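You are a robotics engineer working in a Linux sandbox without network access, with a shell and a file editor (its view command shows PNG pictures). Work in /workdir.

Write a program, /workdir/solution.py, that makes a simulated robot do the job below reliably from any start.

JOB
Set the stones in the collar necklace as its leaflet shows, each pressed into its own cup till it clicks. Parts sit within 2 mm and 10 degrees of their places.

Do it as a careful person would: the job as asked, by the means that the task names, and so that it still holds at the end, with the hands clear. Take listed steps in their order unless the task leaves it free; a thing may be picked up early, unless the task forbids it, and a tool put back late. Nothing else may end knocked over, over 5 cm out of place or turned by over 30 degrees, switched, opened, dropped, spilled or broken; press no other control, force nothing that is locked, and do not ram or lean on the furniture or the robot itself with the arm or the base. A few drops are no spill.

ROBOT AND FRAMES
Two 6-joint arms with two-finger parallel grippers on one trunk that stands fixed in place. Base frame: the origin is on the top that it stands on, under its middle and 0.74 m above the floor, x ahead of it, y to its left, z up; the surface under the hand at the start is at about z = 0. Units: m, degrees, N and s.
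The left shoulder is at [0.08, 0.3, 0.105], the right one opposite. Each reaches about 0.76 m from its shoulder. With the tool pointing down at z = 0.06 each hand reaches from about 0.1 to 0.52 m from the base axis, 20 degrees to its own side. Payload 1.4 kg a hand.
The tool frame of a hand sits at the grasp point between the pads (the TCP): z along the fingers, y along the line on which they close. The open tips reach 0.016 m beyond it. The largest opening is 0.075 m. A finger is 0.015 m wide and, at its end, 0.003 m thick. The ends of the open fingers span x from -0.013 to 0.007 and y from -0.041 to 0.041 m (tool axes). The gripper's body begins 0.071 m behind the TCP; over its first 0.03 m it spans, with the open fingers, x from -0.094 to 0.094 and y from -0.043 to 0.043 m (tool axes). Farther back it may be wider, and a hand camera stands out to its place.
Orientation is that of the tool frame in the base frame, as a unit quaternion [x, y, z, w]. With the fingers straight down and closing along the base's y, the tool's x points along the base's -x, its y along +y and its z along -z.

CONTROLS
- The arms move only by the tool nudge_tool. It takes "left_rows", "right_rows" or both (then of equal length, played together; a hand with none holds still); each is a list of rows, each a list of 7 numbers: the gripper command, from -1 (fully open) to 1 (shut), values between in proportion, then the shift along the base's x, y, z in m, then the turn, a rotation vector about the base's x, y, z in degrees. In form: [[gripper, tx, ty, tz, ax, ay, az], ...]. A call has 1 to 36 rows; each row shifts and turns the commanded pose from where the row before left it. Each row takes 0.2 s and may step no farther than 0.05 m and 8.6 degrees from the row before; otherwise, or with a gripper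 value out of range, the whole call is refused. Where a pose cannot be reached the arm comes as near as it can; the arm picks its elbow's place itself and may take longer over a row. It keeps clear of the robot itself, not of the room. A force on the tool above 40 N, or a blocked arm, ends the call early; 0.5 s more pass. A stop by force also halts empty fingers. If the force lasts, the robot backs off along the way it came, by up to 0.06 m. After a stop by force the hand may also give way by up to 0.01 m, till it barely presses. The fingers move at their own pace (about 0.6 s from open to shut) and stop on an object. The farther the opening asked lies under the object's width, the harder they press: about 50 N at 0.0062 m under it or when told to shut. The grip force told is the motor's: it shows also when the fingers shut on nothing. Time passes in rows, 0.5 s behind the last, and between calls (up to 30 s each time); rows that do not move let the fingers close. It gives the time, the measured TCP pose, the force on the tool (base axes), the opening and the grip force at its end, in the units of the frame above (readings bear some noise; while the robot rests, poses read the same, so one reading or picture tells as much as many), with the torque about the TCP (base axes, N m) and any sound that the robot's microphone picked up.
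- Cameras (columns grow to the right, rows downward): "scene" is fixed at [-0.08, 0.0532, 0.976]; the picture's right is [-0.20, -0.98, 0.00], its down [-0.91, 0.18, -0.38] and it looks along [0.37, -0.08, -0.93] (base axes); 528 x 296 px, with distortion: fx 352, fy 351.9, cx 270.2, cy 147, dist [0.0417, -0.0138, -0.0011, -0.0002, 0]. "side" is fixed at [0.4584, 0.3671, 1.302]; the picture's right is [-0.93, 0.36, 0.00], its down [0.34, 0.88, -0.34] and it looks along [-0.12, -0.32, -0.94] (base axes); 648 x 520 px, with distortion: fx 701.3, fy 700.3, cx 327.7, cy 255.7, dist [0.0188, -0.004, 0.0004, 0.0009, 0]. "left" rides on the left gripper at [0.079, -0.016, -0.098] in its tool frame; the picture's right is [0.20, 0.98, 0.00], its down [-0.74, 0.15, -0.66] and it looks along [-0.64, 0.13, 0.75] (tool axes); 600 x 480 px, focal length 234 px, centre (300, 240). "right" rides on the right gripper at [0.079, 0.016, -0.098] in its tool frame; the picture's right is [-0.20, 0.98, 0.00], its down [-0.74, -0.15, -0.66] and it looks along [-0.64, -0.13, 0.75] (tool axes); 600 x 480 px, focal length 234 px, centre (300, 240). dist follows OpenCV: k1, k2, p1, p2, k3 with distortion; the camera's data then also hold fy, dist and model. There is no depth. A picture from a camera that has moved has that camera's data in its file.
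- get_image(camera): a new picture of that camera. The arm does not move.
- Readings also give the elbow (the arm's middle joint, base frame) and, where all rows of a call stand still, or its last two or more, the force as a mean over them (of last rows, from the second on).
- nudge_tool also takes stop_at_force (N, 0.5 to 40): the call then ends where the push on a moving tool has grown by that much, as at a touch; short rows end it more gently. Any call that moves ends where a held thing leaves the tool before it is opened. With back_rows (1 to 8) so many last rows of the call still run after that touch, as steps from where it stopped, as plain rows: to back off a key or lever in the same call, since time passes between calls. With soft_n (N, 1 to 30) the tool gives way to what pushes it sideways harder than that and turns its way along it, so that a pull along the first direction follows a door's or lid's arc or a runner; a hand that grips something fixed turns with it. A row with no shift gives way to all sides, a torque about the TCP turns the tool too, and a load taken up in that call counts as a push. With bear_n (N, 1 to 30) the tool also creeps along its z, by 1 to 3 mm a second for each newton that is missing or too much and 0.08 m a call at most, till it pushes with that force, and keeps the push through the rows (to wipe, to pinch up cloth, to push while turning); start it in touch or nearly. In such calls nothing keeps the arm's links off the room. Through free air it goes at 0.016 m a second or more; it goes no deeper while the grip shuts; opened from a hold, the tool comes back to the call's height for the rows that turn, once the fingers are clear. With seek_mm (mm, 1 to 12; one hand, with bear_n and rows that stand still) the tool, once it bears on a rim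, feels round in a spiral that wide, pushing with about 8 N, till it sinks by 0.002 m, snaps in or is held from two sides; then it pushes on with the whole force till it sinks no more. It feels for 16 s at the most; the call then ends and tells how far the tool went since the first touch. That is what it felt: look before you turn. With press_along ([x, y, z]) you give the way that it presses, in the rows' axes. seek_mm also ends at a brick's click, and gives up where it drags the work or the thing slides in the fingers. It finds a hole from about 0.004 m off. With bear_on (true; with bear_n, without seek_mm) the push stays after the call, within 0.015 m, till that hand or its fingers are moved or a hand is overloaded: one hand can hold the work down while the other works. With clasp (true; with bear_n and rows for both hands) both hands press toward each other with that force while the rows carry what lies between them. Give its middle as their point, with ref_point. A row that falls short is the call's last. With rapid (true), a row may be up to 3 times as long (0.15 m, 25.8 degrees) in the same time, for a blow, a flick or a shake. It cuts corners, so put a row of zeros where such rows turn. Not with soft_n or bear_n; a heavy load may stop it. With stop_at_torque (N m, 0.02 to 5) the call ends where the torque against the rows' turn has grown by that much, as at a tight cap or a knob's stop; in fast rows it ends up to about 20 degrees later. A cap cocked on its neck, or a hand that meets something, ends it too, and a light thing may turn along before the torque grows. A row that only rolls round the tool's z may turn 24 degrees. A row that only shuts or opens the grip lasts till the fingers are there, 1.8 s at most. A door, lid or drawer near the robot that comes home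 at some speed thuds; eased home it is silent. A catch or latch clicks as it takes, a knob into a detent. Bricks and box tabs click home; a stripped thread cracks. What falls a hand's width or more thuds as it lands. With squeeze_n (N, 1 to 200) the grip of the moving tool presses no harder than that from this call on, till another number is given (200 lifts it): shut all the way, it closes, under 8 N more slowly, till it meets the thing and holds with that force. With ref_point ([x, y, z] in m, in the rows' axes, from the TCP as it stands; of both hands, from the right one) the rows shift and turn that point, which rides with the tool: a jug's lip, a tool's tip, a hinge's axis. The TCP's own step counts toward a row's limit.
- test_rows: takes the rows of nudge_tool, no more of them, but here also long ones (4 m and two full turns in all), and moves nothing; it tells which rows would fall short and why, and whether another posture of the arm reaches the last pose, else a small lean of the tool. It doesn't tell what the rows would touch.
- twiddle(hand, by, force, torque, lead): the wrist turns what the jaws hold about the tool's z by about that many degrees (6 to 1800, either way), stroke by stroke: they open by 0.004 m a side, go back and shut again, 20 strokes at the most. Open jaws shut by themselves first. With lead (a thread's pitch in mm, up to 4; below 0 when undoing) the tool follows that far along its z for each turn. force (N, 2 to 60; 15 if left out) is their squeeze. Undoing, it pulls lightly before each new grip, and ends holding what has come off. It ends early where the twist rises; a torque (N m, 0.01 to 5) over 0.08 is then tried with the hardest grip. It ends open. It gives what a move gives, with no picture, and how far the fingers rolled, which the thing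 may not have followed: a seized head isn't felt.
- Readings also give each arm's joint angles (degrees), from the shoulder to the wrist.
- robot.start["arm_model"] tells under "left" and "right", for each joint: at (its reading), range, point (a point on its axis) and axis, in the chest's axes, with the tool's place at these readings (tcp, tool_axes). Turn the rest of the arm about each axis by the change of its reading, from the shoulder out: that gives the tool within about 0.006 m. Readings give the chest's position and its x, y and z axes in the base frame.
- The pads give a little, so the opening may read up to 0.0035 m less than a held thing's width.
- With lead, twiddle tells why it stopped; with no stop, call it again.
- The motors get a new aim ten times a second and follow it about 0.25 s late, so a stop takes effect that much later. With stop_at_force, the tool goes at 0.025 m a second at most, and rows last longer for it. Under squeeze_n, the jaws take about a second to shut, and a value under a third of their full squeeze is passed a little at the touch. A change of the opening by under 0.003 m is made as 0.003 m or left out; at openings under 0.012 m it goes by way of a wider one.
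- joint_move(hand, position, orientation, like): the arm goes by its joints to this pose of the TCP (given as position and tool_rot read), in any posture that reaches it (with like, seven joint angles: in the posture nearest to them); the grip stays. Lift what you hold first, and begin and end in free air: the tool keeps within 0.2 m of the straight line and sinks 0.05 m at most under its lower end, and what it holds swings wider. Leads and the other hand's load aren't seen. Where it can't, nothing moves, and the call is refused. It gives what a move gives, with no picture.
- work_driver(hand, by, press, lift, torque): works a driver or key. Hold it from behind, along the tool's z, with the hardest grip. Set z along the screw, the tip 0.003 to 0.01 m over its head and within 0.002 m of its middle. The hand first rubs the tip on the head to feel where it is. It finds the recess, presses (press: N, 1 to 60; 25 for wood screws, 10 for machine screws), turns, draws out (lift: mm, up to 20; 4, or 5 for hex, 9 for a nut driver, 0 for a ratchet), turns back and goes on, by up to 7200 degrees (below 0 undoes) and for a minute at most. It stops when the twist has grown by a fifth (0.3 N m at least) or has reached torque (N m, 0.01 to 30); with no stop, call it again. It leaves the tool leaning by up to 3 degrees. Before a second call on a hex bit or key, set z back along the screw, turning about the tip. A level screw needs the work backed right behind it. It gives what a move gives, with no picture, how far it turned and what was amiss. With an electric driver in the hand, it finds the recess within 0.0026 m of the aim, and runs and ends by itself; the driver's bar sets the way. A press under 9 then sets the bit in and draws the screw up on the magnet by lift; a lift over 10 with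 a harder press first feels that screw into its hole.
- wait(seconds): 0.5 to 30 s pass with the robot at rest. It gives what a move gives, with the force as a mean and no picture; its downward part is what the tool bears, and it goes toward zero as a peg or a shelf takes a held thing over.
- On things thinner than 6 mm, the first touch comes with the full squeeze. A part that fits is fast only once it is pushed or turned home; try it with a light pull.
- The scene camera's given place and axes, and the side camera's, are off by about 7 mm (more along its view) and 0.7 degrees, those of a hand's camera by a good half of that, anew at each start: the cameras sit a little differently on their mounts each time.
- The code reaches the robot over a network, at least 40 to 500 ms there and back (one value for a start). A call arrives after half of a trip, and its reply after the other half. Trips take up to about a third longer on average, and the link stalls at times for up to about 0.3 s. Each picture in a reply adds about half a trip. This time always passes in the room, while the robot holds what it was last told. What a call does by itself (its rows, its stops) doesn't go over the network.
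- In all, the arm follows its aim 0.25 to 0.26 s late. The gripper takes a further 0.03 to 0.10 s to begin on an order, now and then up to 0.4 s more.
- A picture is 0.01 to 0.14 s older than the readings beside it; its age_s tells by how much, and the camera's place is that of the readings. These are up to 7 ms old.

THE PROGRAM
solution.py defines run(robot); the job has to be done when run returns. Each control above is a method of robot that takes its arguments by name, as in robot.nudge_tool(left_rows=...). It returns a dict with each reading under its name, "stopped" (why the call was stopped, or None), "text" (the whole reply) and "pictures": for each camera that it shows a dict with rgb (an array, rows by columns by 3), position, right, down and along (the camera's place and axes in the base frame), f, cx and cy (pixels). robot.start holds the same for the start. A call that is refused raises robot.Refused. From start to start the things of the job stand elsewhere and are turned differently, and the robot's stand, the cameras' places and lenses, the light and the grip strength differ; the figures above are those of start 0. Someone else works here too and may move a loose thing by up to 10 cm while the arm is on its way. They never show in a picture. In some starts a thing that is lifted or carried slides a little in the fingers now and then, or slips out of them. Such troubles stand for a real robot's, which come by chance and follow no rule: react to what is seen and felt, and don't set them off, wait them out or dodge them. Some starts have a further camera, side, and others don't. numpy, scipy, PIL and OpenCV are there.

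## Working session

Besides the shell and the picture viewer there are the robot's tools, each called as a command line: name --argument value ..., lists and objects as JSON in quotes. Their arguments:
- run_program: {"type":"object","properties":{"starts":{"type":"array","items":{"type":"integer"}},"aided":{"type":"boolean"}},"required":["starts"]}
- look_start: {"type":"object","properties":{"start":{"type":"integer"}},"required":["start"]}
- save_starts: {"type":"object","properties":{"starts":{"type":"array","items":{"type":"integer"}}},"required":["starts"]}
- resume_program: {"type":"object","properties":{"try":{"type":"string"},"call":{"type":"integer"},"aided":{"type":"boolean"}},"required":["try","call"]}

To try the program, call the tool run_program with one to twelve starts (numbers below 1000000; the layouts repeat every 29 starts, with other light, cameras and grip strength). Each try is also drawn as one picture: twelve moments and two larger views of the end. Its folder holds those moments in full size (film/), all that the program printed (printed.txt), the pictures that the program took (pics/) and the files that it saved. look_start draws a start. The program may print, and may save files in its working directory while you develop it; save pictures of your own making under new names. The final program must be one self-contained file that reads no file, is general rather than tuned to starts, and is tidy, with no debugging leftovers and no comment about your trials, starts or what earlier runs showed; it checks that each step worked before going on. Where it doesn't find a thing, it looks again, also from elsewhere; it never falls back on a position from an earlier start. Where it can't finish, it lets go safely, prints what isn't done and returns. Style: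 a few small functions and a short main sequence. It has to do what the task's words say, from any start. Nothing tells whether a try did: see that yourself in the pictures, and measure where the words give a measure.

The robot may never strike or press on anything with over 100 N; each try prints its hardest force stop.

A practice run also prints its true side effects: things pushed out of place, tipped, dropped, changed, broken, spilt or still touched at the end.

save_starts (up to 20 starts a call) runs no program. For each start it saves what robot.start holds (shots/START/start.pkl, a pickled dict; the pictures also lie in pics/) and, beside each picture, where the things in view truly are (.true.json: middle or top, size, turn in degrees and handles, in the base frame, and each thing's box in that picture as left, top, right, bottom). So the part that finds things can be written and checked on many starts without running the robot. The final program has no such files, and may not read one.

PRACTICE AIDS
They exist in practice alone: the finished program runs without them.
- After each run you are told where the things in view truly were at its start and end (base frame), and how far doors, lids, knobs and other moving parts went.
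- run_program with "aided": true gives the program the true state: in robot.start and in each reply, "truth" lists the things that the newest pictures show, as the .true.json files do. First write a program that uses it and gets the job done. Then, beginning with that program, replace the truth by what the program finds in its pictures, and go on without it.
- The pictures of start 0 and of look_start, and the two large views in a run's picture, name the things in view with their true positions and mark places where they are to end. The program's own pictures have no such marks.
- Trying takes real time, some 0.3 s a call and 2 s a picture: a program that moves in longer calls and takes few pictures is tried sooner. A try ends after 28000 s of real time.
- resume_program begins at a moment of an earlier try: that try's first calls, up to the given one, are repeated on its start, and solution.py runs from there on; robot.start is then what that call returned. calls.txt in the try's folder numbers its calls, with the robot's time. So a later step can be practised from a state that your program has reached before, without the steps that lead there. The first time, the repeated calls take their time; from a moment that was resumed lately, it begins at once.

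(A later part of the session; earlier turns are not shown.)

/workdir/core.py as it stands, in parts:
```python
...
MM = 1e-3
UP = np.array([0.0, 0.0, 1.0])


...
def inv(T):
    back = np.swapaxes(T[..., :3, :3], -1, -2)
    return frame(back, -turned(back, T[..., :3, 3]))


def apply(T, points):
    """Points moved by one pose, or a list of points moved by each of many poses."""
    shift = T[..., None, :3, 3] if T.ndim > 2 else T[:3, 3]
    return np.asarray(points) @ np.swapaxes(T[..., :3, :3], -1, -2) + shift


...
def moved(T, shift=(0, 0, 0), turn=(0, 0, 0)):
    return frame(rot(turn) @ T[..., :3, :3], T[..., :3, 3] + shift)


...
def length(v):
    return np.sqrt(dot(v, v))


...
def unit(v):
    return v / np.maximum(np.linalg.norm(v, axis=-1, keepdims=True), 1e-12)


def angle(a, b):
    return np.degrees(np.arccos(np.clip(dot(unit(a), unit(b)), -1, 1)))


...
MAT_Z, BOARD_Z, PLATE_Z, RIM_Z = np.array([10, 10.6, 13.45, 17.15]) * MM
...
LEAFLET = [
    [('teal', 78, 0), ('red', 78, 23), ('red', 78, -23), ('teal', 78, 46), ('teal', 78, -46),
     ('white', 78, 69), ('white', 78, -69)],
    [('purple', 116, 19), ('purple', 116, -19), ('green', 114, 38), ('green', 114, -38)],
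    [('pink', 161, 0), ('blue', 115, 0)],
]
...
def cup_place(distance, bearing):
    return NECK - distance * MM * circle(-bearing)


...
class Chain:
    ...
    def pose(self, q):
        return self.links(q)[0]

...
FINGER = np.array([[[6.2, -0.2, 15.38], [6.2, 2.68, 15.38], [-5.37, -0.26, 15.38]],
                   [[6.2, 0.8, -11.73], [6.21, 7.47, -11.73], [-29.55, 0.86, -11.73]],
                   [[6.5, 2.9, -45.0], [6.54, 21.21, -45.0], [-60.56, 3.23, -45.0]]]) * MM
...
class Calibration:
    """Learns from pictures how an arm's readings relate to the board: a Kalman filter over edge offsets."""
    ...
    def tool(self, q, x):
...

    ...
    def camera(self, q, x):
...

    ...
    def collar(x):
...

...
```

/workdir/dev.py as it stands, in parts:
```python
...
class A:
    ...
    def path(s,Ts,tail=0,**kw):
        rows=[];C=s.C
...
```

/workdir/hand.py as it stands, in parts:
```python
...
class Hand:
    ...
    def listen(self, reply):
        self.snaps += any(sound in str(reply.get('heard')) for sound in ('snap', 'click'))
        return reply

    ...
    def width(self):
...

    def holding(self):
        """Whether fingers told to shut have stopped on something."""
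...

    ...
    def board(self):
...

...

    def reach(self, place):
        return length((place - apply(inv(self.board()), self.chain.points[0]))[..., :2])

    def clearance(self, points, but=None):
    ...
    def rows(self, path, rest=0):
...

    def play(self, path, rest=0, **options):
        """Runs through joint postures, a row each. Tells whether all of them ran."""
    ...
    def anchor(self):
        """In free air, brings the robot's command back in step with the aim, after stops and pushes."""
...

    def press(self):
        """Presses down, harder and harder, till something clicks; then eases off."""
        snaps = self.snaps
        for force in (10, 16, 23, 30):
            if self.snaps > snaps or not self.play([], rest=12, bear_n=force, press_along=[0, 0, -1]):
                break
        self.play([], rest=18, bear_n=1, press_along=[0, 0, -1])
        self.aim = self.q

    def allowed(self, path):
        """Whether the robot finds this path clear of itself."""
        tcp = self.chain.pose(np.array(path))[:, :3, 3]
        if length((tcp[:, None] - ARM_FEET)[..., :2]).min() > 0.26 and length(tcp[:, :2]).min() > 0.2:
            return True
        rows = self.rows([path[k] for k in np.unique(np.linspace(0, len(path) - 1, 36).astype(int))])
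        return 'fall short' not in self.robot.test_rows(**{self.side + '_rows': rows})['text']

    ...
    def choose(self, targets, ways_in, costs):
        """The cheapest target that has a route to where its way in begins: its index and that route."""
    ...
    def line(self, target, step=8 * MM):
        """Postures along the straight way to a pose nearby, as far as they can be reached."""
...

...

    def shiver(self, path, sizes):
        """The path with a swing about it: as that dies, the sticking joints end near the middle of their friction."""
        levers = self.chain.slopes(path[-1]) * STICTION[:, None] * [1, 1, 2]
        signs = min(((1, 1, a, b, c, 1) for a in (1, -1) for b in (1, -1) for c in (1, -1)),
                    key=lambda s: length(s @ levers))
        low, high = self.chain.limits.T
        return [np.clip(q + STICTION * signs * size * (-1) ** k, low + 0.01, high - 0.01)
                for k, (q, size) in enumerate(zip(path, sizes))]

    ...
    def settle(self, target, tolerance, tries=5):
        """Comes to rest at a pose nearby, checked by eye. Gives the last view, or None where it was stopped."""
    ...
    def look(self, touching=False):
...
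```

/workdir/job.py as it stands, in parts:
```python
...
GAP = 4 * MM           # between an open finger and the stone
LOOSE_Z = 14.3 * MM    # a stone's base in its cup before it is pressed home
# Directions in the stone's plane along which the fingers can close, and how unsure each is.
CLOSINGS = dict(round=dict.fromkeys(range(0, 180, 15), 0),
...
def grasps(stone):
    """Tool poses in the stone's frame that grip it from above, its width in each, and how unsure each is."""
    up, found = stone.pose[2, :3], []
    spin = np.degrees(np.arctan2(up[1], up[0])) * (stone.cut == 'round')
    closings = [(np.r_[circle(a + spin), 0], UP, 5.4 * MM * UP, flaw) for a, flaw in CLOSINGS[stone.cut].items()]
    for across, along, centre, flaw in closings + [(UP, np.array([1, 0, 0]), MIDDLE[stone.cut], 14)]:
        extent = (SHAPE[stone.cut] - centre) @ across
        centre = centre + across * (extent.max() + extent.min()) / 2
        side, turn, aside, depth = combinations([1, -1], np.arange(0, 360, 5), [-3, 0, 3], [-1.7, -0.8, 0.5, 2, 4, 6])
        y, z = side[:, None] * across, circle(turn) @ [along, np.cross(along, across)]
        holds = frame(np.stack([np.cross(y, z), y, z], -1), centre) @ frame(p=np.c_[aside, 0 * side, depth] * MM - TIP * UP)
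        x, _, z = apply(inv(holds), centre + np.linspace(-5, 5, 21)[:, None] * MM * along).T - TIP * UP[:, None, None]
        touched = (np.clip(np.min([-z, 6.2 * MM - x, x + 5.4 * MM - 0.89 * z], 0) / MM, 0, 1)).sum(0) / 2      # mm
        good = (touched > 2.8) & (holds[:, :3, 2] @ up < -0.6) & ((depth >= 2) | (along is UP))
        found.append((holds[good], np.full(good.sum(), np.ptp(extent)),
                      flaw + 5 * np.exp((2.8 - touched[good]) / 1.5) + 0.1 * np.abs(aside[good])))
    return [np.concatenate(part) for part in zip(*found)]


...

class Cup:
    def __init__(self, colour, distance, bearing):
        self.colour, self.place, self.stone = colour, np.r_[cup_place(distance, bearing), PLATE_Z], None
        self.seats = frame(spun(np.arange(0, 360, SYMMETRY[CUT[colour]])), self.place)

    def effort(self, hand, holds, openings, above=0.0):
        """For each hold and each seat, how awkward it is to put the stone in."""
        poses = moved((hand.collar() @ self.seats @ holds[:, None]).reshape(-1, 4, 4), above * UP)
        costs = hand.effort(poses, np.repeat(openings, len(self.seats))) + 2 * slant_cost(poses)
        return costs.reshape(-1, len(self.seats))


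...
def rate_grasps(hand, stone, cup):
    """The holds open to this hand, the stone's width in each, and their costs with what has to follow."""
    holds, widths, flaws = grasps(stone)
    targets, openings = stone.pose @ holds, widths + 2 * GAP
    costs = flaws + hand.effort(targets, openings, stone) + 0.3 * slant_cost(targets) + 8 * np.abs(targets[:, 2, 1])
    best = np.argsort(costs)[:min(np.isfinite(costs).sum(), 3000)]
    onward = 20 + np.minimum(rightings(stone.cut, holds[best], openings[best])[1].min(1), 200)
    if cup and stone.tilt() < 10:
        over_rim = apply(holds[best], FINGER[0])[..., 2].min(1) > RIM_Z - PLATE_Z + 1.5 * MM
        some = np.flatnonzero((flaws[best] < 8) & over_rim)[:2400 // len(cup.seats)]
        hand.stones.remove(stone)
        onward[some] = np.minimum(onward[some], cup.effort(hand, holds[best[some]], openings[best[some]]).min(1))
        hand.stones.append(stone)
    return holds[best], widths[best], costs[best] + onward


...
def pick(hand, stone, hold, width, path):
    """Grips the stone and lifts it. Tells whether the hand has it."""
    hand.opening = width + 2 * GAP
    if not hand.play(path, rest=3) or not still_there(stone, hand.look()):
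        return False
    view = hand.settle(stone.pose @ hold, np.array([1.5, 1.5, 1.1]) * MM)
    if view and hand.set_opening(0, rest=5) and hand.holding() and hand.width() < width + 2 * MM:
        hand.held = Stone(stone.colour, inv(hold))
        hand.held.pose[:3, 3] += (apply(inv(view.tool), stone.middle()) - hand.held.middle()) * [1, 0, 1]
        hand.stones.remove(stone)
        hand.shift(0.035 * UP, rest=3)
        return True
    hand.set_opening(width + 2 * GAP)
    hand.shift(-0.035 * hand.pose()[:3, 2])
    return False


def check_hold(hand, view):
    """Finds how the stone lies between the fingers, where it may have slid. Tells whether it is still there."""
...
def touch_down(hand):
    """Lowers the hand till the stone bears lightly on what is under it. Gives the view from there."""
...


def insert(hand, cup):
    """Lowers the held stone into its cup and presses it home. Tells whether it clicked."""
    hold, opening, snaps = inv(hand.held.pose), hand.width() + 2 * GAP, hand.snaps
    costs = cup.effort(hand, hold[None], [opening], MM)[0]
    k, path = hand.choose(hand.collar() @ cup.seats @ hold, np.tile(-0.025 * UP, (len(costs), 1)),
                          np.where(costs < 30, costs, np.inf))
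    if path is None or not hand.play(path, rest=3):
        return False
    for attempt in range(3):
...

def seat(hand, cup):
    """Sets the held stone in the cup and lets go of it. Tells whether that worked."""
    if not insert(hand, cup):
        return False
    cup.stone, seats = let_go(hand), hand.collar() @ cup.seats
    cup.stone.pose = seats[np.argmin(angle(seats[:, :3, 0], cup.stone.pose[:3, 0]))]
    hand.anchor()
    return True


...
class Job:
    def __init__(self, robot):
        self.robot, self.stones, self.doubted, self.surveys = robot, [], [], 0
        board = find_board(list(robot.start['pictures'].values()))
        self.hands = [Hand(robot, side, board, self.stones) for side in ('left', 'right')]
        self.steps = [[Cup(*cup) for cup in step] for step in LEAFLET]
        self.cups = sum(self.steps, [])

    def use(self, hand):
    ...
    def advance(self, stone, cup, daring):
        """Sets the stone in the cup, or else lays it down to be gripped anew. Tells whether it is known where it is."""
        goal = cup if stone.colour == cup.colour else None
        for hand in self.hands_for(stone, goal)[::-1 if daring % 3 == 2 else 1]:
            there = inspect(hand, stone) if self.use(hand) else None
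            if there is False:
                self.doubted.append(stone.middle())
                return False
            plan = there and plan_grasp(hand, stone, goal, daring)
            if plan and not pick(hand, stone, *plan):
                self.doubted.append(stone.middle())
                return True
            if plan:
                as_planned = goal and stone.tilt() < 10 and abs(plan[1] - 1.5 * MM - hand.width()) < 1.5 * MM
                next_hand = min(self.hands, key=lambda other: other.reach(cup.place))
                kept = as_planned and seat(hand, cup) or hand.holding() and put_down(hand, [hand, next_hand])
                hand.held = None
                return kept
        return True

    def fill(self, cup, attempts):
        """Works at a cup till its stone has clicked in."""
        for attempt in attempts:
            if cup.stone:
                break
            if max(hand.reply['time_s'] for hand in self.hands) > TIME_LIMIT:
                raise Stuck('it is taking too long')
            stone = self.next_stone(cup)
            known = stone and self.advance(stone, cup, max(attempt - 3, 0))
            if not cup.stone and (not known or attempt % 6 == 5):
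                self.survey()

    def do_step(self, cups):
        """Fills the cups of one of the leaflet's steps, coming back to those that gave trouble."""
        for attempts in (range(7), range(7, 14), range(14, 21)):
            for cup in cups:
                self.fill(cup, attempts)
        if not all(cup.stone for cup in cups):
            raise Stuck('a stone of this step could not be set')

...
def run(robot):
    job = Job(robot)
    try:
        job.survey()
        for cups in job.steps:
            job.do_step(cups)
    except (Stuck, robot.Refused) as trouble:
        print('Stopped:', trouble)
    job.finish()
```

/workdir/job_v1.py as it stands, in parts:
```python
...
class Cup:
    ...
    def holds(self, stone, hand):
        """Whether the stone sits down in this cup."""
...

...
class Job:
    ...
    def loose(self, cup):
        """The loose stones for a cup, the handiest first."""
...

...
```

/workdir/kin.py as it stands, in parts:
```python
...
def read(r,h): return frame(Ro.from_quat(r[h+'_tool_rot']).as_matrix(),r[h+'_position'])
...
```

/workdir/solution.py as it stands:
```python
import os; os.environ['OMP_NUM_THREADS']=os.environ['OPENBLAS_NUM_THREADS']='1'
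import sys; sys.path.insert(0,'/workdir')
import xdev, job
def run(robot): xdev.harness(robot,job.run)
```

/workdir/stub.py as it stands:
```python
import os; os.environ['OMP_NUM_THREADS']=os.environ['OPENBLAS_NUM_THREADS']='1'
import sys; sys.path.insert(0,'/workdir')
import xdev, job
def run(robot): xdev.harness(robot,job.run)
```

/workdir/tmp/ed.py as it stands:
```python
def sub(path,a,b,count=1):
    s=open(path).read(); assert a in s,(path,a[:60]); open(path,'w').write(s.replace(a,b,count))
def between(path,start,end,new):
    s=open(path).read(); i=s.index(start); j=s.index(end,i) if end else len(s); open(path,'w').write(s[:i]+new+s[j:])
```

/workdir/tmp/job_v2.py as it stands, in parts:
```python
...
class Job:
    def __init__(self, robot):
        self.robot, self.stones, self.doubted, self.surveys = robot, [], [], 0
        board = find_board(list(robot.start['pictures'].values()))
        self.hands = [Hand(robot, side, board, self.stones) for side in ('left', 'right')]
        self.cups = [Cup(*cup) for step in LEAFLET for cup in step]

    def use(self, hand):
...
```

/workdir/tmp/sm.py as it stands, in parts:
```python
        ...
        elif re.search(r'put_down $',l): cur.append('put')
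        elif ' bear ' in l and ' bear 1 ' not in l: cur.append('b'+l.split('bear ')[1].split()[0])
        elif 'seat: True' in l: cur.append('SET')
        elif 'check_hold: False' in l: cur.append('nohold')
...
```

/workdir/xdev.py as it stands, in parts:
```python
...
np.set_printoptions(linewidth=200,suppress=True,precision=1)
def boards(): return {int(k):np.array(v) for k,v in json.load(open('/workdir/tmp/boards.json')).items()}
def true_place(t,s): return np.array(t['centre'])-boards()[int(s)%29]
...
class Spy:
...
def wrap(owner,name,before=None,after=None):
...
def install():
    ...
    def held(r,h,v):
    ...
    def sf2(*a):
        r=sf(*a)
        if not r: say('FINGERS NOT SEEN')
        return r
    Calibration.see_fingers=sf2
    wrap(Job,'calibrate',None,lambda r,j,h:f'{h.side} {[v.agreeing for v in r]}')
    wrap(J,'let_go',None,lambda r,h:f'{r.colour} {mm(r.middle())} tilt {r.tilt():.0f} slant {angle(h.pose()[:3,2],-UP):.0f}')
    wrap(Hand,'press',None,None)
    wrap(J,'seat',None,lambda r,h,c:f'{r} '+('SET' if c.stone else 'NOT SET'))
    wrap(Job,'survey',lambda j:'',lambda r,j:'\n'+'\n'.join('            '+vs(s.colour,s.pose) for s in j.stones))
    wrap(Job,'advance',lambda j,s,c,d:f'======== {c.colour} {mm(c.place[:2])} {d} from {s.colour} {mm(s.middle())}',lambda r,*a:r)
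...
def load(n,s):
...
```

```bash
cd /workdir && awk '{n=substr($2,2)+0; if(n>=744&&n<=826)print}' runs/021_start58/log.txt | grep " look \| touch \|insert" | sed 's/  */ /g' | cut -c1-150
cat > tmp/td.py <<'EOF'
"touch-down drift: last settle view vs touch view"
import sys,re; sys.path.insert(0,'/workdir')
from xdev import *
run=int(sys.argv[1]); rows=[]
for s in map(int,sys.argv[2].split(',')):
    V,E=load(run,s); L=open(f'/workdir/runs/{run:03d}_start{s}/log.txt').read().split('\n')
    for i,l in enumerate(L):
        m=re.search(r' touch (\d+) ',l)
        if not m: continue
        e=V[int(m[1])]; p=V[int(m[1])-1]; H=e['held'][1]
        def base(v): return (inv(Calibration.collar(v['x']))@v['tool']@H)[:3,3]
        cups=np.array([np.r_[cup_place(*c[1:]),PLATE_Z] for c in sum(LEAFLET,[])]); c=cups[np.argmin(length(cups-base(p)))]
        a,b=base(p)-c,base(e)-c
        foot=apply(inv(e['board']),ARM_FEET[int(e['side']=='right')]); u=unit((c-foot)*[1,1,0]); w=np.cross(UP,u)
        sg=1 if e['side']=='left' else -1
        rows.append((s,int(m[1]),e['held'][0],e['side'][0],length((c-foot)[:2]),a@u*1e3,a@w*1e3*sg,a[2]*1e3,b@u*1e3,b@w*1e3*sg,b[2]*1e3+13.45,angle(e['tool'][:3,2],-UP)))
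for r in rows:
    if r[10]>16.2: print('s%d v%d %s %s r%.2f before rad %.1f tan %.1f z %.1f | touch rad %.1f tan %.1f z %.1f slant %.0f'%r)
A=np.array([r[4:] for r in rows]); ok=A[:,6]<16.2
np.set_printoptions(precision=2)
print(ok.sum(),'in: mean',A[ok].mean(0),'sd',A[ok].std(0)); print((~ok).sum(),'rim: mean',A[~ok].mean(0),'sd',A[~ok].std(0))
EOF
python3 tmp/td.py 21 58,59,61,62,64,66,67,68
```

```text
 1629 #744 insert cup [-53. 0. 13.4] collar [ 1.9 -1.1]
 1636 #748 look 260 149 err [ 0.7 -1.1 1.4] [-0.4 -0.2 -0.2] lag [-0. -0.3 0.1 -0.3 -0.1 -0.1]
 1640 #750 look 261 143 err [-0.2 0.4 0.3] [-0.1 -0.1 0. ] lag [-0. -0.2 0.1 -0.1 -0. -0.1]
 1646 #752 touch 262 154 base [-50.3 -2.9 17.3] F [1.3, -1.8, 6.0] blue [-50.4 -2.9 24.7] tilt 1 yaw 1 | true[ 3. -1. -1.] tilt 2 yaw -92
 1654 #757 look 264 149 err [ 0.6 -1.9 1.2] [-0.5 -0.1 -0.1] lag [-0. -0. -0.2 -0.2 -0.2 -0.1]
 1658 #759 look 265 139 err [-0.5 1. 0.1] [ 0. -0. 0.1] lag [ 0.1 -0.1 -0. -0. 0. 0.1]
 1663 #761 look 266 145 err [ 0.2 -0.1 -0.3] [-0.2 -0.1 -0.1] lag [ 0. -0.2 0.1 -0.3 -0.1 -0.1]
 1668 #763 touch 267 147 base [-49.9 -4.1 17.2] F [-1.5, 1.2, 4.1] blue [-50. -4. 24.6] tilt 1 yaw 1 | true[ 3. -2. -1.] tilt 2 yaw -92
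 1676 #768 look 269 156 err [-0.2 -0.4 0.4] [-0.2 0.2 -0.2] lag [-0.1 0. -0.1 0. -0.2 -0.3]
 1682 #770 touch 270 146 base [-49.8 -3.4 16.9] F [-0.6, 0.5, 5.1] blue [-49.9 -3.3 24.3] tilt 1 yaw 1 | true[ 3. -2. -0.] tilt 3 yaw -92
 1702 #777 insert: False
 1709 #781 look 272 129 err [ 0.1 0.6 -0.6] [-0. 0.3 0.2] lag [-0.2 0.1 0.1 0.1 -0.2 -0. ]
 1740 #794 look 277 98 err [ 0.3 -0.7 0.2] [-0.1 0. -0.1] lag [-0. 0.1 -0.1 0.1 -0. -0.1]
 1745 #796 insert cup [-53. 0. 13.4] collar [ 1. -0.8]
 1752 #800 look 279 146 err [-0.4 0.2 0.3] [-0.1 0.1 -0.2] lag [ 0. -0.1 0.2 -0. -0.1 -0.2]
 1758 #802 touch 280 157 base [-50.6 -3.4 17.1] F [0.6, -0.2, 5.1] blue [-50.7 -3.3 24.5] tilt 1 yaw -179 | true[ 3. -2. -0.] tilt 2 yaw -89
 1766 #807 look 282 155 err [ 0.2 -0.9 -0. ] [-0.2 -0.1 -0.2] lag [ 0.1 -0. 0. -0.2 0. -0.1]
 1770 #809 look 283 160 err [-0.3 -0.2 -0.7] [-0.2 -0. -0.1] lag [-0. -0.1 0.3 -0.5 -0.1 -0.1]
 1776 #811 touch 284 158 base [-50.6 -3.2 17.1] F [3.6, -3.7, 7.0] blue [-50.7 -3.1 24.5] tilt 1 yaw -179 | true[ 4. -2. -0.] tilt 2 yaw -90
 1784 #816 look 286 157 err [-1.1 -0.5 1. ] [-0.1 0.1 -0.2] lag [ 0. -0.1 -0.1 0.2 -0.1 -0.2]
 1788 #818 look 287 150 err [0.9 0.4 1.9] [-0.3 -0.1 0. ] lag [-0.1 -0.3 -0. 0.1 -0.1 -0.2]
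 1793 #820 look 288 140 err [ 1. -0.3 1.1] [-0.4 -0.2 0.1] lag [-0. -0.4 -0. -0. -0.1 -0.1]
 1797 #822 look 289 143 err [ 0.2 0.7 -1.2] [ 0.1 -0.1 0. ] lag [-0. -0.3 0.2 -0.1 0. -0.1]
 1801 #824 look 290 144 err [0. 0. 0.3] [-0.1 0. 0.1] lag [-0.1 -0.2 -0. 0.1 -0.1 -0.1]
 1806 #826 touch 291 154 base [-51.1 -3.8 16.9] F [-0.8, 0.8, 3.3] blue [-51.2 -3.7 24.3] tilt 1 yaw -179 | true[ 3. -2. -0.] tilt 2 yaw -90
s58 v209 green l r0.37 before rad -0.3 tan -0.3 z 6.7 | touch rad 2.9 tan -0.9 z 17.0 slant 1
s58 v241 blue l r0.41 before rad -1.1 tan -0.9 z 4.7 | touch rad 2.5 tan -0.6 z 16.5 slant 1
s58 v262 blue l r0.41 before rad 0.5 tan -0.1 z 6.0 | touch rad 1.1 tan 0.3 z 17.3 slant 6
s58 v267 blue l r0.41 before rad -0.2 tan -0.1 z 6.6 | touch rad 2.3 tan -0.1 z 17.2 slant 6
s58 v270 blue l r0.41 before rad -0.2 tan 0.5 z 5.9 | touch rad 1.8 tan 0.4 z 16.9 slant 7
s58 v280 blue l r0.41 before rad 0.5 tan 0.2 z 6.0 | touch rad 2.2 tan 0.4 z 17.1 slant 2
s58 v284 blue l r0.41 before rad -0.1 tan 0.4 z 7.0 | touch rad 2.1 tan 0.5 z 17.1 slant 1
s58 v291 blue l r0.41 before rad -0.0 tan -0.0 z 6.0 | touch rad 2.3 tan -0.4 z 16.9 slant 2
s58 v305 blue l r0.41 before rad -0.3 tan 0.0 z 6.0 | touch rad 2.4 tan -0.1 z 17.6 slant 6
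s58 v308 blue l r0.41 before rad 0.3 tan 0.6 z 6.5 | touch rad 1.5 tan 0.6 z 16.7 slant 6
s59 v249 blue r r0.35 before rad 0.3 tan -0.3 z 6.2 | touch rad 2.6 tan 0.0 z 16.4 slant 12
s61 v225 blue r r0.38 before rad 0.2 tan 0.0 z 6.3 | touch rad 2.7 tan 0.4 z 16.7 slant 1
s61 v230 blue r r0.38 before rad -0.0 tan -0.3 z 5.7 | touch rad 1.5 tan -0.4 z 16.7 slant 2
s61 v246 blue r r0.38 before rad 0.2 tan 0.0 z 5.9 | touch rad 2.5 tan -0.2 z 17.4 slant 2
s62 v131 teal l r0.50 before rad 0.2 tan 0.0 z 4.7 | touch rad 2.6 tan -0.1 z 17.3 slant 6
s62 v138 teal l r0.50 before rad 0.7 tan -0.3 z 7.8 | touch rad 1.6 tan 0.1 z 16.6 slant 6
s62 v241 pink r r0.26 before rad 0.2 tan -0.2 z 7.3 | touch rad 2.0 tan -0.4 z 17.7 slant 1
s66 v76 red l r0.45 before rad 1.0 tan 0.2 z 8.0 | touch rad 3.0 tan -0.3 z 17.3 slant 1
s66 v138 white r r0.40 before rad 0.8 tan 0.4 z 7.4 | touch rad 1.6 tan 0.4 z 16.9 slant 1
s66 v143 white r r0.40 before rad -0.3 tan -0.3 z 5.9 | touch rad 2.3 tan -0.2 z 17.4 slant 1
s66 v150 white r r0.40 before rad -0.0 tan 0.7 z 5.7 | touch rad 2.8 tan 0.6 z 17.3 slant 1
s66 v166 white r r0.40 before rad -0.0 tan -0.7 z 5.8 | touch rad 2.7 tan -0.7 z 17.6 slant 1
s66 v219 green r r0.35 before rad -0.3 tan -0.6 z 5.5 | touch rad 2.7 tan -0.1 z 17.5 slant 1
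s66 v225 green r r0.35 before rad -0.2 tan 0.4 z 6.5 | touch rad 1.9 tan 0.7 z 16.7 slant 1
s67 v245 green r r0.30 before rad 0.8 tan -0.5 z 6.3 | touch rad 2.6 tan -0.3 z 16.9 slant 1
s68 v143 purple l r0.39 before rad 0.4 tan -0.9 z 7.6 | touch rad 1.3 tan -1.9 z 16.3 slant 16
122 in: mean [ 0.39 -0.11 -0.09  5.91  0.53 -0.09 14.58  3.08] sd [0.05 0.56 0.45 0.93 0.39 0.4  0.52 5.84]
26 rim: mean [ 0.39  0.11 -0.08  6.31  2.21 -0.09 17.04  3.57] sd [0.05 0.44 0.42 0.82 0.52 0.56 0.38 3.76]
```

```bash
cd /workdir && grep -h HEARD runs/0*/log.txt | sed 's/.*HEARD//' | sort | uniq -c; grep -h STOPPED runs/0*/log.txt | sed 's/.*STOPPED//' | sed 's/[0-9.]\+/N/g' | cut -c1-150 | sort | uniq -c
cat > tmp/gh.py <<'EOF'
"grip heights at touch-down by cut"
import sys,re; sys.path.insert(0,'/workdir')
from xdev import *
run=int(sys.argv[1]); R={}
for s in map(int,sys.argv[2].split(',')):
    V,E=load(run,s); L=open(f'/workdir/runs/{run:03d}_start{s}/log.txt').read().split('\n')
    for i,l in enumerate(L):
        m=re.search(r' touch (\d+) ',l)
        if not m: continue
        e=V[int(m[1])]; h=apply(inv(e['held'][1]),FINGER[0])[:,2].min()*1e3; res=None
        for l2 in L[i+1:i+9]:
            if 'HEARD snap' in l2: res=True
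            if ' bear ' in l2 and not res: res=False
            if 'check_hold' in l2 or 'insert' in l2: break
        if res is not None: R.setdefault((CUT[e['held'][0]],res),[]).append(round(h,1))
for k in sorted(R): print(k,np.sort(R[k]))
EOF
python3 tmp/gh.py 21 58,59,61,62,64,66,67,68
```

```text
      3  pop
    207  snap
      1  stopped (left hand): the force on the tool passed its limit at N N (the readings are from after the stop); the commanded pose is now the measured one
      2  stopped in row N (left hand): the arm was blocked (arm near the robot's body); the commanded pose is now the measured one
      1  stopped in row N (left hand): the force on the tool passed its limit at N N (the readings are from after the stop); the commanded pose is now the mea
      1  stopped in row N (left hand): the held thing left the tool; the commanded pose is now the measured one
      2  stopped in row N (right hand): the arm was blocked (arm near the robot's body); the commanded pose is now the measured one
      1  stopped in row N (right hand): the arm was blocked (forearm on something outside); the commanded pose is now the measured one
     10  stopped in row N (right hand): the arm was blocked; the commanded pose is now the measured one
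      2  stopped in row N (right hand): the force on the tool passed its limit at N N (the readings are from after the stop); the commanded pose is now the me
      2  stopped in row N (right hand): the held thing left the tool; the commanded pose is now the measured one
('drop', False) [5.6 5.9 5.9]
('drop', True) [5.8 5.9 6.  6.  6.2 6.4 6.7 7.3]
('oval', False) [5.1 5.2 5.2 5.4 5.4 5.5 5.5 5.6 5.7 5.9 6.  6.  6.2 6.4 6.5]
('oval', True) [5.5 5.6 6.  6.3 6.4 6.6 7.  7.2]
('round', False) [4.8 5.1 5.3 6.  6.3]
('round', True) [4.5 4.6 5.3 5.3 5.3 5.3 5.4 5.4 5.4 5.5 5.5 5.5 5.5 5.7 5.8 5.8 5.9 5.9 5.9 5.9 5.9 5.9 6.  6.  6.1 6.1 6.1 6.1 6.2 6.2 6.2 6.3 6.3 6.3 6.3 6.3 6.3 6.4 6.4 6.4 6.4 6.4 6.4 6.5 6.7 6.7 6.7 6.7 6.8
 6.9 6.9 6.9 6.9 7.  7.3 7.6]
('square', False) [5.1 5.1 5.1]
('square', True) [4.8 5.2 5.4 5.5 5.5 5.6 5.7 5.7 5.7 5.8 5.8 5.9 5.9 5.9 6.  6.  6.  6.1 6.1 6.1 6.6 6.6 6.6 6.6 6.7 6.8 6.9 6.9 7.  7.  7.  7.3]
```

```bash
cd /workdir && cat >> tmp/td.py <<'EOF'
print(np.sort(A[:,6]+np.hypot(A[:,4],A[:,5])).round(1)[-45:])
EOF
python3 tmp/td.py 21 58,59,61,62,64,66,67,68 | tail -2
for f in core stones survey hand job; do cp $f.py tmp/${f}_v3.py; done
cat > tmp/e1.py <<'EOF'
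import sys; sys.path.insert(0,'/workdir/tmp')
from ed import *
sub('hand.py',"""        self.snaps += any(sound in str(reply.get('heard')) for sound in ('snap', 'click'))
""","""        \"\"\"Counts the stones that click in, less those that pop out.\"\"\"
        heard = str(reply.get('heard'))
        self.snaps += ('snap' in heard or 'click' in heard) - ('pop' in heard)
""")
between('hand.py',"    def press(self):","    def allowed(",'''    def press(self, forces):
        """Presses down with each force in turn till something clicks; then eases off."""
        snaps = self.snaps
        for force in forces:
            if self.snaps > snaps or not self.play([], rest=12, bear_n=force, press_along=[0, 0, -1]):
                break
        self.play([], rest=18, bear_n=2, soft_n=3, press_along=[0, 0, -1])
        self.aim = self.q

''')
sub('hand.py',"""    def reach(self, place):
        return length((place - apply(inv(self.board()), self.chain.points[0]))[..., :2])
""","""    def outward(self, place):
        \"\"\"The level way from the arm's foot to a place.\"\"\"
        return (place - apply(inv(self.board()), self.chain.points[0])) * LEVEL

    def reach(self, place):
        return length(self.outward(place))
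""")
sub('core.py',"UP = np.array([0.0, 0.0, 1.0])\n","UP, LEVEL = np.array([0.0, 0.0, 1.0]), np.array([1.0, 1.0, 0.0])\n")
sub('job.py',"[-1.7, -0.8, 0.5, 2, 4, 6]","[-2.8, -2, -0.8, 0.5, 2, 4, 6]")
sub('job.py',"good = (touched > 2.8)","good = (touched > 1.8)")
sub('job.py',"""LOOSE_Z = 14.3 * MM    # a stone's base in its cup before it is pressed home
""","")
sub('job.py',"""class Cup:
    def __init__(self, colour, distance, bearing):
        self.colour, self.place, self.stone = colour, np.r_[cup_place(distance, bearing), PLATE_Z], None
""","""def bare_height(holds):
    \"\"\"How much of the stone stands out under the fingertips.\"\"\"
    return apply(holds, FINGER[0])[..., 2].min(-1)


class Cup:
    def __init__(self, colour, distance, bearing):
        self.colour, self.place = colour, np.r_[cup_place(distance, bearing), PLATE_Z]
        self.stone, self.presses = None, 0
""")
sub('job.py',"""        return costs.reshape(-1, len(self.seats))
""","""        near_rim = 10 * np.exp((5.6 * MM - bare_height(holds)) / (0.5 * MM))
        return costs.reshape(-1, len(self.seats)) + np.where(near_rim < 10, near_rim, np.inf)[:, None]
""")
sub('job.py',"""        over_rim = apply(holds[best], FINGER[0])[..., 2].min(1) > RIM_Z - PLATE_Z + 1.5 * MM
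        some = np.flatnonzero((flaws[best] < 8) & over_rim)[:2400 // len(cup.seats)]
""","""        some = np.flatnonzero((flaws[best] < 11) & (bare_height(holds[best]) > 6.8 * MM))[:2400 // len(cup.seats)]
""")
sub('job.py',"np.array([1.5, 1.5, 1.1]) * MM)","np.array([1.5, 1.5, 1]) * MM)")
between('job.py',"def insert(hand, cup):","def seat(hand, cup):",'''def lower_into(hand, cup, seat):
    """Lowers the held stone into its cup, aiming anew while it lands on the rim. Tells whether it is in."""
    drift = 0.6 * MM * unit(hand.outward(cup.place))      # the arm creeps outward as it sinks
    for attempt in range(4):
        view = hand.look()
        if not check_hold(hand, view) or view.agreeing < 60:
            break
        hold = inv(hand.held.pose)
        if np.isinf(cup.effort(hand, hold[None], [hand.width() + 2 * GAP], 2 * MM)[0, seat]):
            break
        above = moved(hand.collar() @ cup.seats[seat] @ hold, 6.3 * MM * UP - drift)
        if not hand.settle(above, np.array([0.7, 0.7, 2]) * MM) or not hand.holding():
            break
        view = touch_down(hand)
        base, sight = apply(view.tool, hand.held.pose[:3, 3]), view.camera[:3, 3] - cup.place
        miss = (base - apply(hand.collar(), cup.place)) * LEVEL
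        if base[2] + length(miss) < RIM_Z + 0.4 * MM * attempt:
            return True
        drift += 0.4 * miss * min(1, 2.5 * MM / length(miss))
        # The rim's height tells how far off along the line of sight the stone was taken to be.
        hand.held.pose[:3, 3] += 0.5 * (RIM_Z - base[2]) / sight[2] * sight @ view.tool[:3, :3]
        hand.lift_off()
    return False


def insert(hand, cup):
    """Takes the held stone to its cup and presses it home. Tells whether it clicked."""
    hold, snaps = inv(hand.held.pose), hand.snaps
    costs = cup.effort(hand, hold[None], [hand.width() + 2 * GAP], MM)[0]
    seat, path = hand.choose(hand.collar() @ cup.seats @ hold, np.tile(-0.025 * UP, (len(costs), 1)),
                             np.where(costs < 30, costs, np.inf))
    if path is not None and hand.play(path, rest=3) and lower_into(hand, cup, seat):
        hand.press([10, 16, 23, 30][:3 + (cup.presses > 1)] if hand.snaps == snaps else [])
        cup.presses += 1
        if hand.snaps <= snaps:
            hand.lift_off()
    return hand.snaps > snaps


''')
sub('hand.py',"""    def shiver(self, path, sizes):""","""    def lift_off(self):
        \"\"\"Rises straight up from a touch.\"\"\"
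        self.play(self.line(moved(self.pose(), 0.025 * UP)), rest=3)
        self.anchor()

    def shiver(self, path, sizes):""")
sub('job.py',"def seat(hand, cup):","def set_stone(hand, cup):")
sub('job.py',"as_planned and seat(hand, cup)","as_planned and set_stone(hand, cup)")
sub('xdev.py',"wrap(J,'seat',None","wrap(J,'set_stone',None")
sub('tmp/sm.py',"elif 'seat: True' in l","elif 'seat: True' in l or 'set_stone: True' in l")
sub('tmp/sm.py',"elif ' bear ' in l and ' bear 1 ' not in l","elif 'HEARD' in l and 'snap' != l.split('HEARD ')[1].strip(): cur.append(l.split('HEARD ')[1].upper())\n        elif ' bear ' in l and ' bear 1 ' not in l and ' bear 2 ' not in l")
sub('job.py',"""            if not cup.stone and (not known or attempt % 6 == 5):
""","""            self.count_clicks()
            if not cup.stone and (not known or attempt % 6 == 5):
""")
sub('job.py',"""    def fill(self, cup, attempts):""","""    def count_clicks(self):
        \"\"\"Where a stone was heard to pop out again, takes the one nearest to a hand for loose.\"\"\"
        filled = [cup for cup in self.cups if cup.stone]
        if filled and len(filled) > sum(hand.snaps for hand in self.hands):
            min(filled, key=lambda cup: min(length(hand.pose()[:3, 3] - cup.place) for hand in self.hands)).stone = None

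    def fill(self, cup, attempts):""")
sub('job.py',"""        for cups in job.steps:
            job.do_step(cups)
""","""        for count in np.cumsum([len(step) for step in LEAFLET]):
            job.fill_all(job.cups[:count])
""")
sub('job.py',"""        self.steps = [[Cup(*cup) for cup in step] for step in LEAFLET]
        self.cups = sum(self.steps, [])
""","""        self.cups = [Cup(*cup) for step in LEAFLET for cup in step]
""")
sub('job.py','''    def do_step(self, cups):
        """Fills the cups of one of the leaflet's steps, coming back to those that gave trouble."""''','''    def fill_all(self, cups):
        """Fills these cups, coming back to those that gave trouble."""''')
EOF
python3 tmp/e1.py && time python3 tmp/pl.py 0,1,2,3,4,5,6,7,8,9,10,11,12,13,14
```

```text
[15.9 15.9 16.  16.  16.  16.1 16.1 16.1 16.2 16.2 16.3 16.3 16.4 16.5 16.5 16.7 16.8 16.9 18.1 18.2 18.3 18.3 18.4 18.5 18.6 18.7 18.7 19.  19.  19.2 19.2 19.3 19.4 19.5 19.6 19.7 19.8 19.9 19.9
 20.  20.1 20.1 20.2 20.4 20.4]
0 te90 l r0.49 sl15 ln0 w15 tip7.5 e3 ->32 0.5s
1 re90 r r0.40 sl25 ln0 w16 tip4.6 e2 ->25 0.7s
2 re90 l r0.25 sl25 ln-0 w16 tip4.6 e3 ->25 0.7s | pi90 l r0.39 sl40 ln0 w26 tip5.1 e1 ->10 0.6s
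3 re136 l r0.26 sl11 ln-0 w16 tip6.5 e1 ->90 1.2s | bl35 l r0.12 sl30 ln0 w29 tip7.9 e10 ->23 1.5s
4 re135 r r0.41 sl20 ln0 w16 tip6.2 e1 ->90 0.6s | gr180 r r0.22 sl35 ln0 w17 tip5.3 e1 ->105 1.9s | pi90 r r0.19 sl0 ln-0 w15 tip7.5 e1 ->32 0.6s
5 te90 r r0.48 sl15 ln-0 w16 tip5.9 e1 ->90 0.4s
6 te90 l r0.41 sl10 ln0 w15 tip7.5 e1 ->32 0.6s
7 bl0 l r0.09 sl30 ln0 w26 tip4.6 e15 cupinf 1.5s
8 re90 l r0.26 sl15 ln-0 w16 tip5.3 e3 ->35 0.8s
9 te180 l r0.50 sl35 ln-0 w16 tip7.0 e1 ->105 0.9s
10 wh0 r r0.47 sl5 ln0 w16 tip5.2 e2 cupinf 1.3s | bl42 l r0.18 sl2 ln0 w29 tip6.9 e3 ->0 1.7s
11 pi180 r r0.19 sl40 ln0 w19 tip5.8 e1 ->95 2.0s | bl180 l r0.24 sl40 ln0 w22 tip5.0 e1 ->98 2.6s
12 wh0 r r0.45 sl0 ln0 w16 tip4.9 e2 cupinf 1.4s
13 te180 l r0.50 sl35 ln-0 w16 tip5.8 e1 ->105 0.8s
14 re180 r r0.48 sl35 ln-0 w16 tip7.0 e1 ->105 1.1s | re90 l r0.25 sl25 ln-0 w16 tip4.6 e3 ->25 0.8s | pu43 l r0.47 sl7 ln0 w17 tip6.4 e3 ->10 0.6s | pi33 r r0.25 sl21 ln16 w19 tip4.2 e1 ->0 1.3s
maxrss MB 326
real	6m20.356s
user	5m55.271s
sys	0m16.123s
```

```bash
cd /workdir && python3 - <<'EOF'
import sys; sys.path.insert(0,'tmp')
from ed import *
s=open('job.py').read()
if 'RIM_Z + 0.4 * MM * attempt' in s: sub('job.py',"RIM_Z + 0.4 * MM * attempt","RIM_Z + 0.3 * MM * (attempt + 1)")
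EOF
grep -n "attempt + 1" job.py; cp stub.py solution.py; python3 -c "import xdev; xdev.install(); print('ok')"
```

```text
210:        if base[2] + length(miss) < RIM_Z + 0.3 * MM * (attempt + 1):
ok
```

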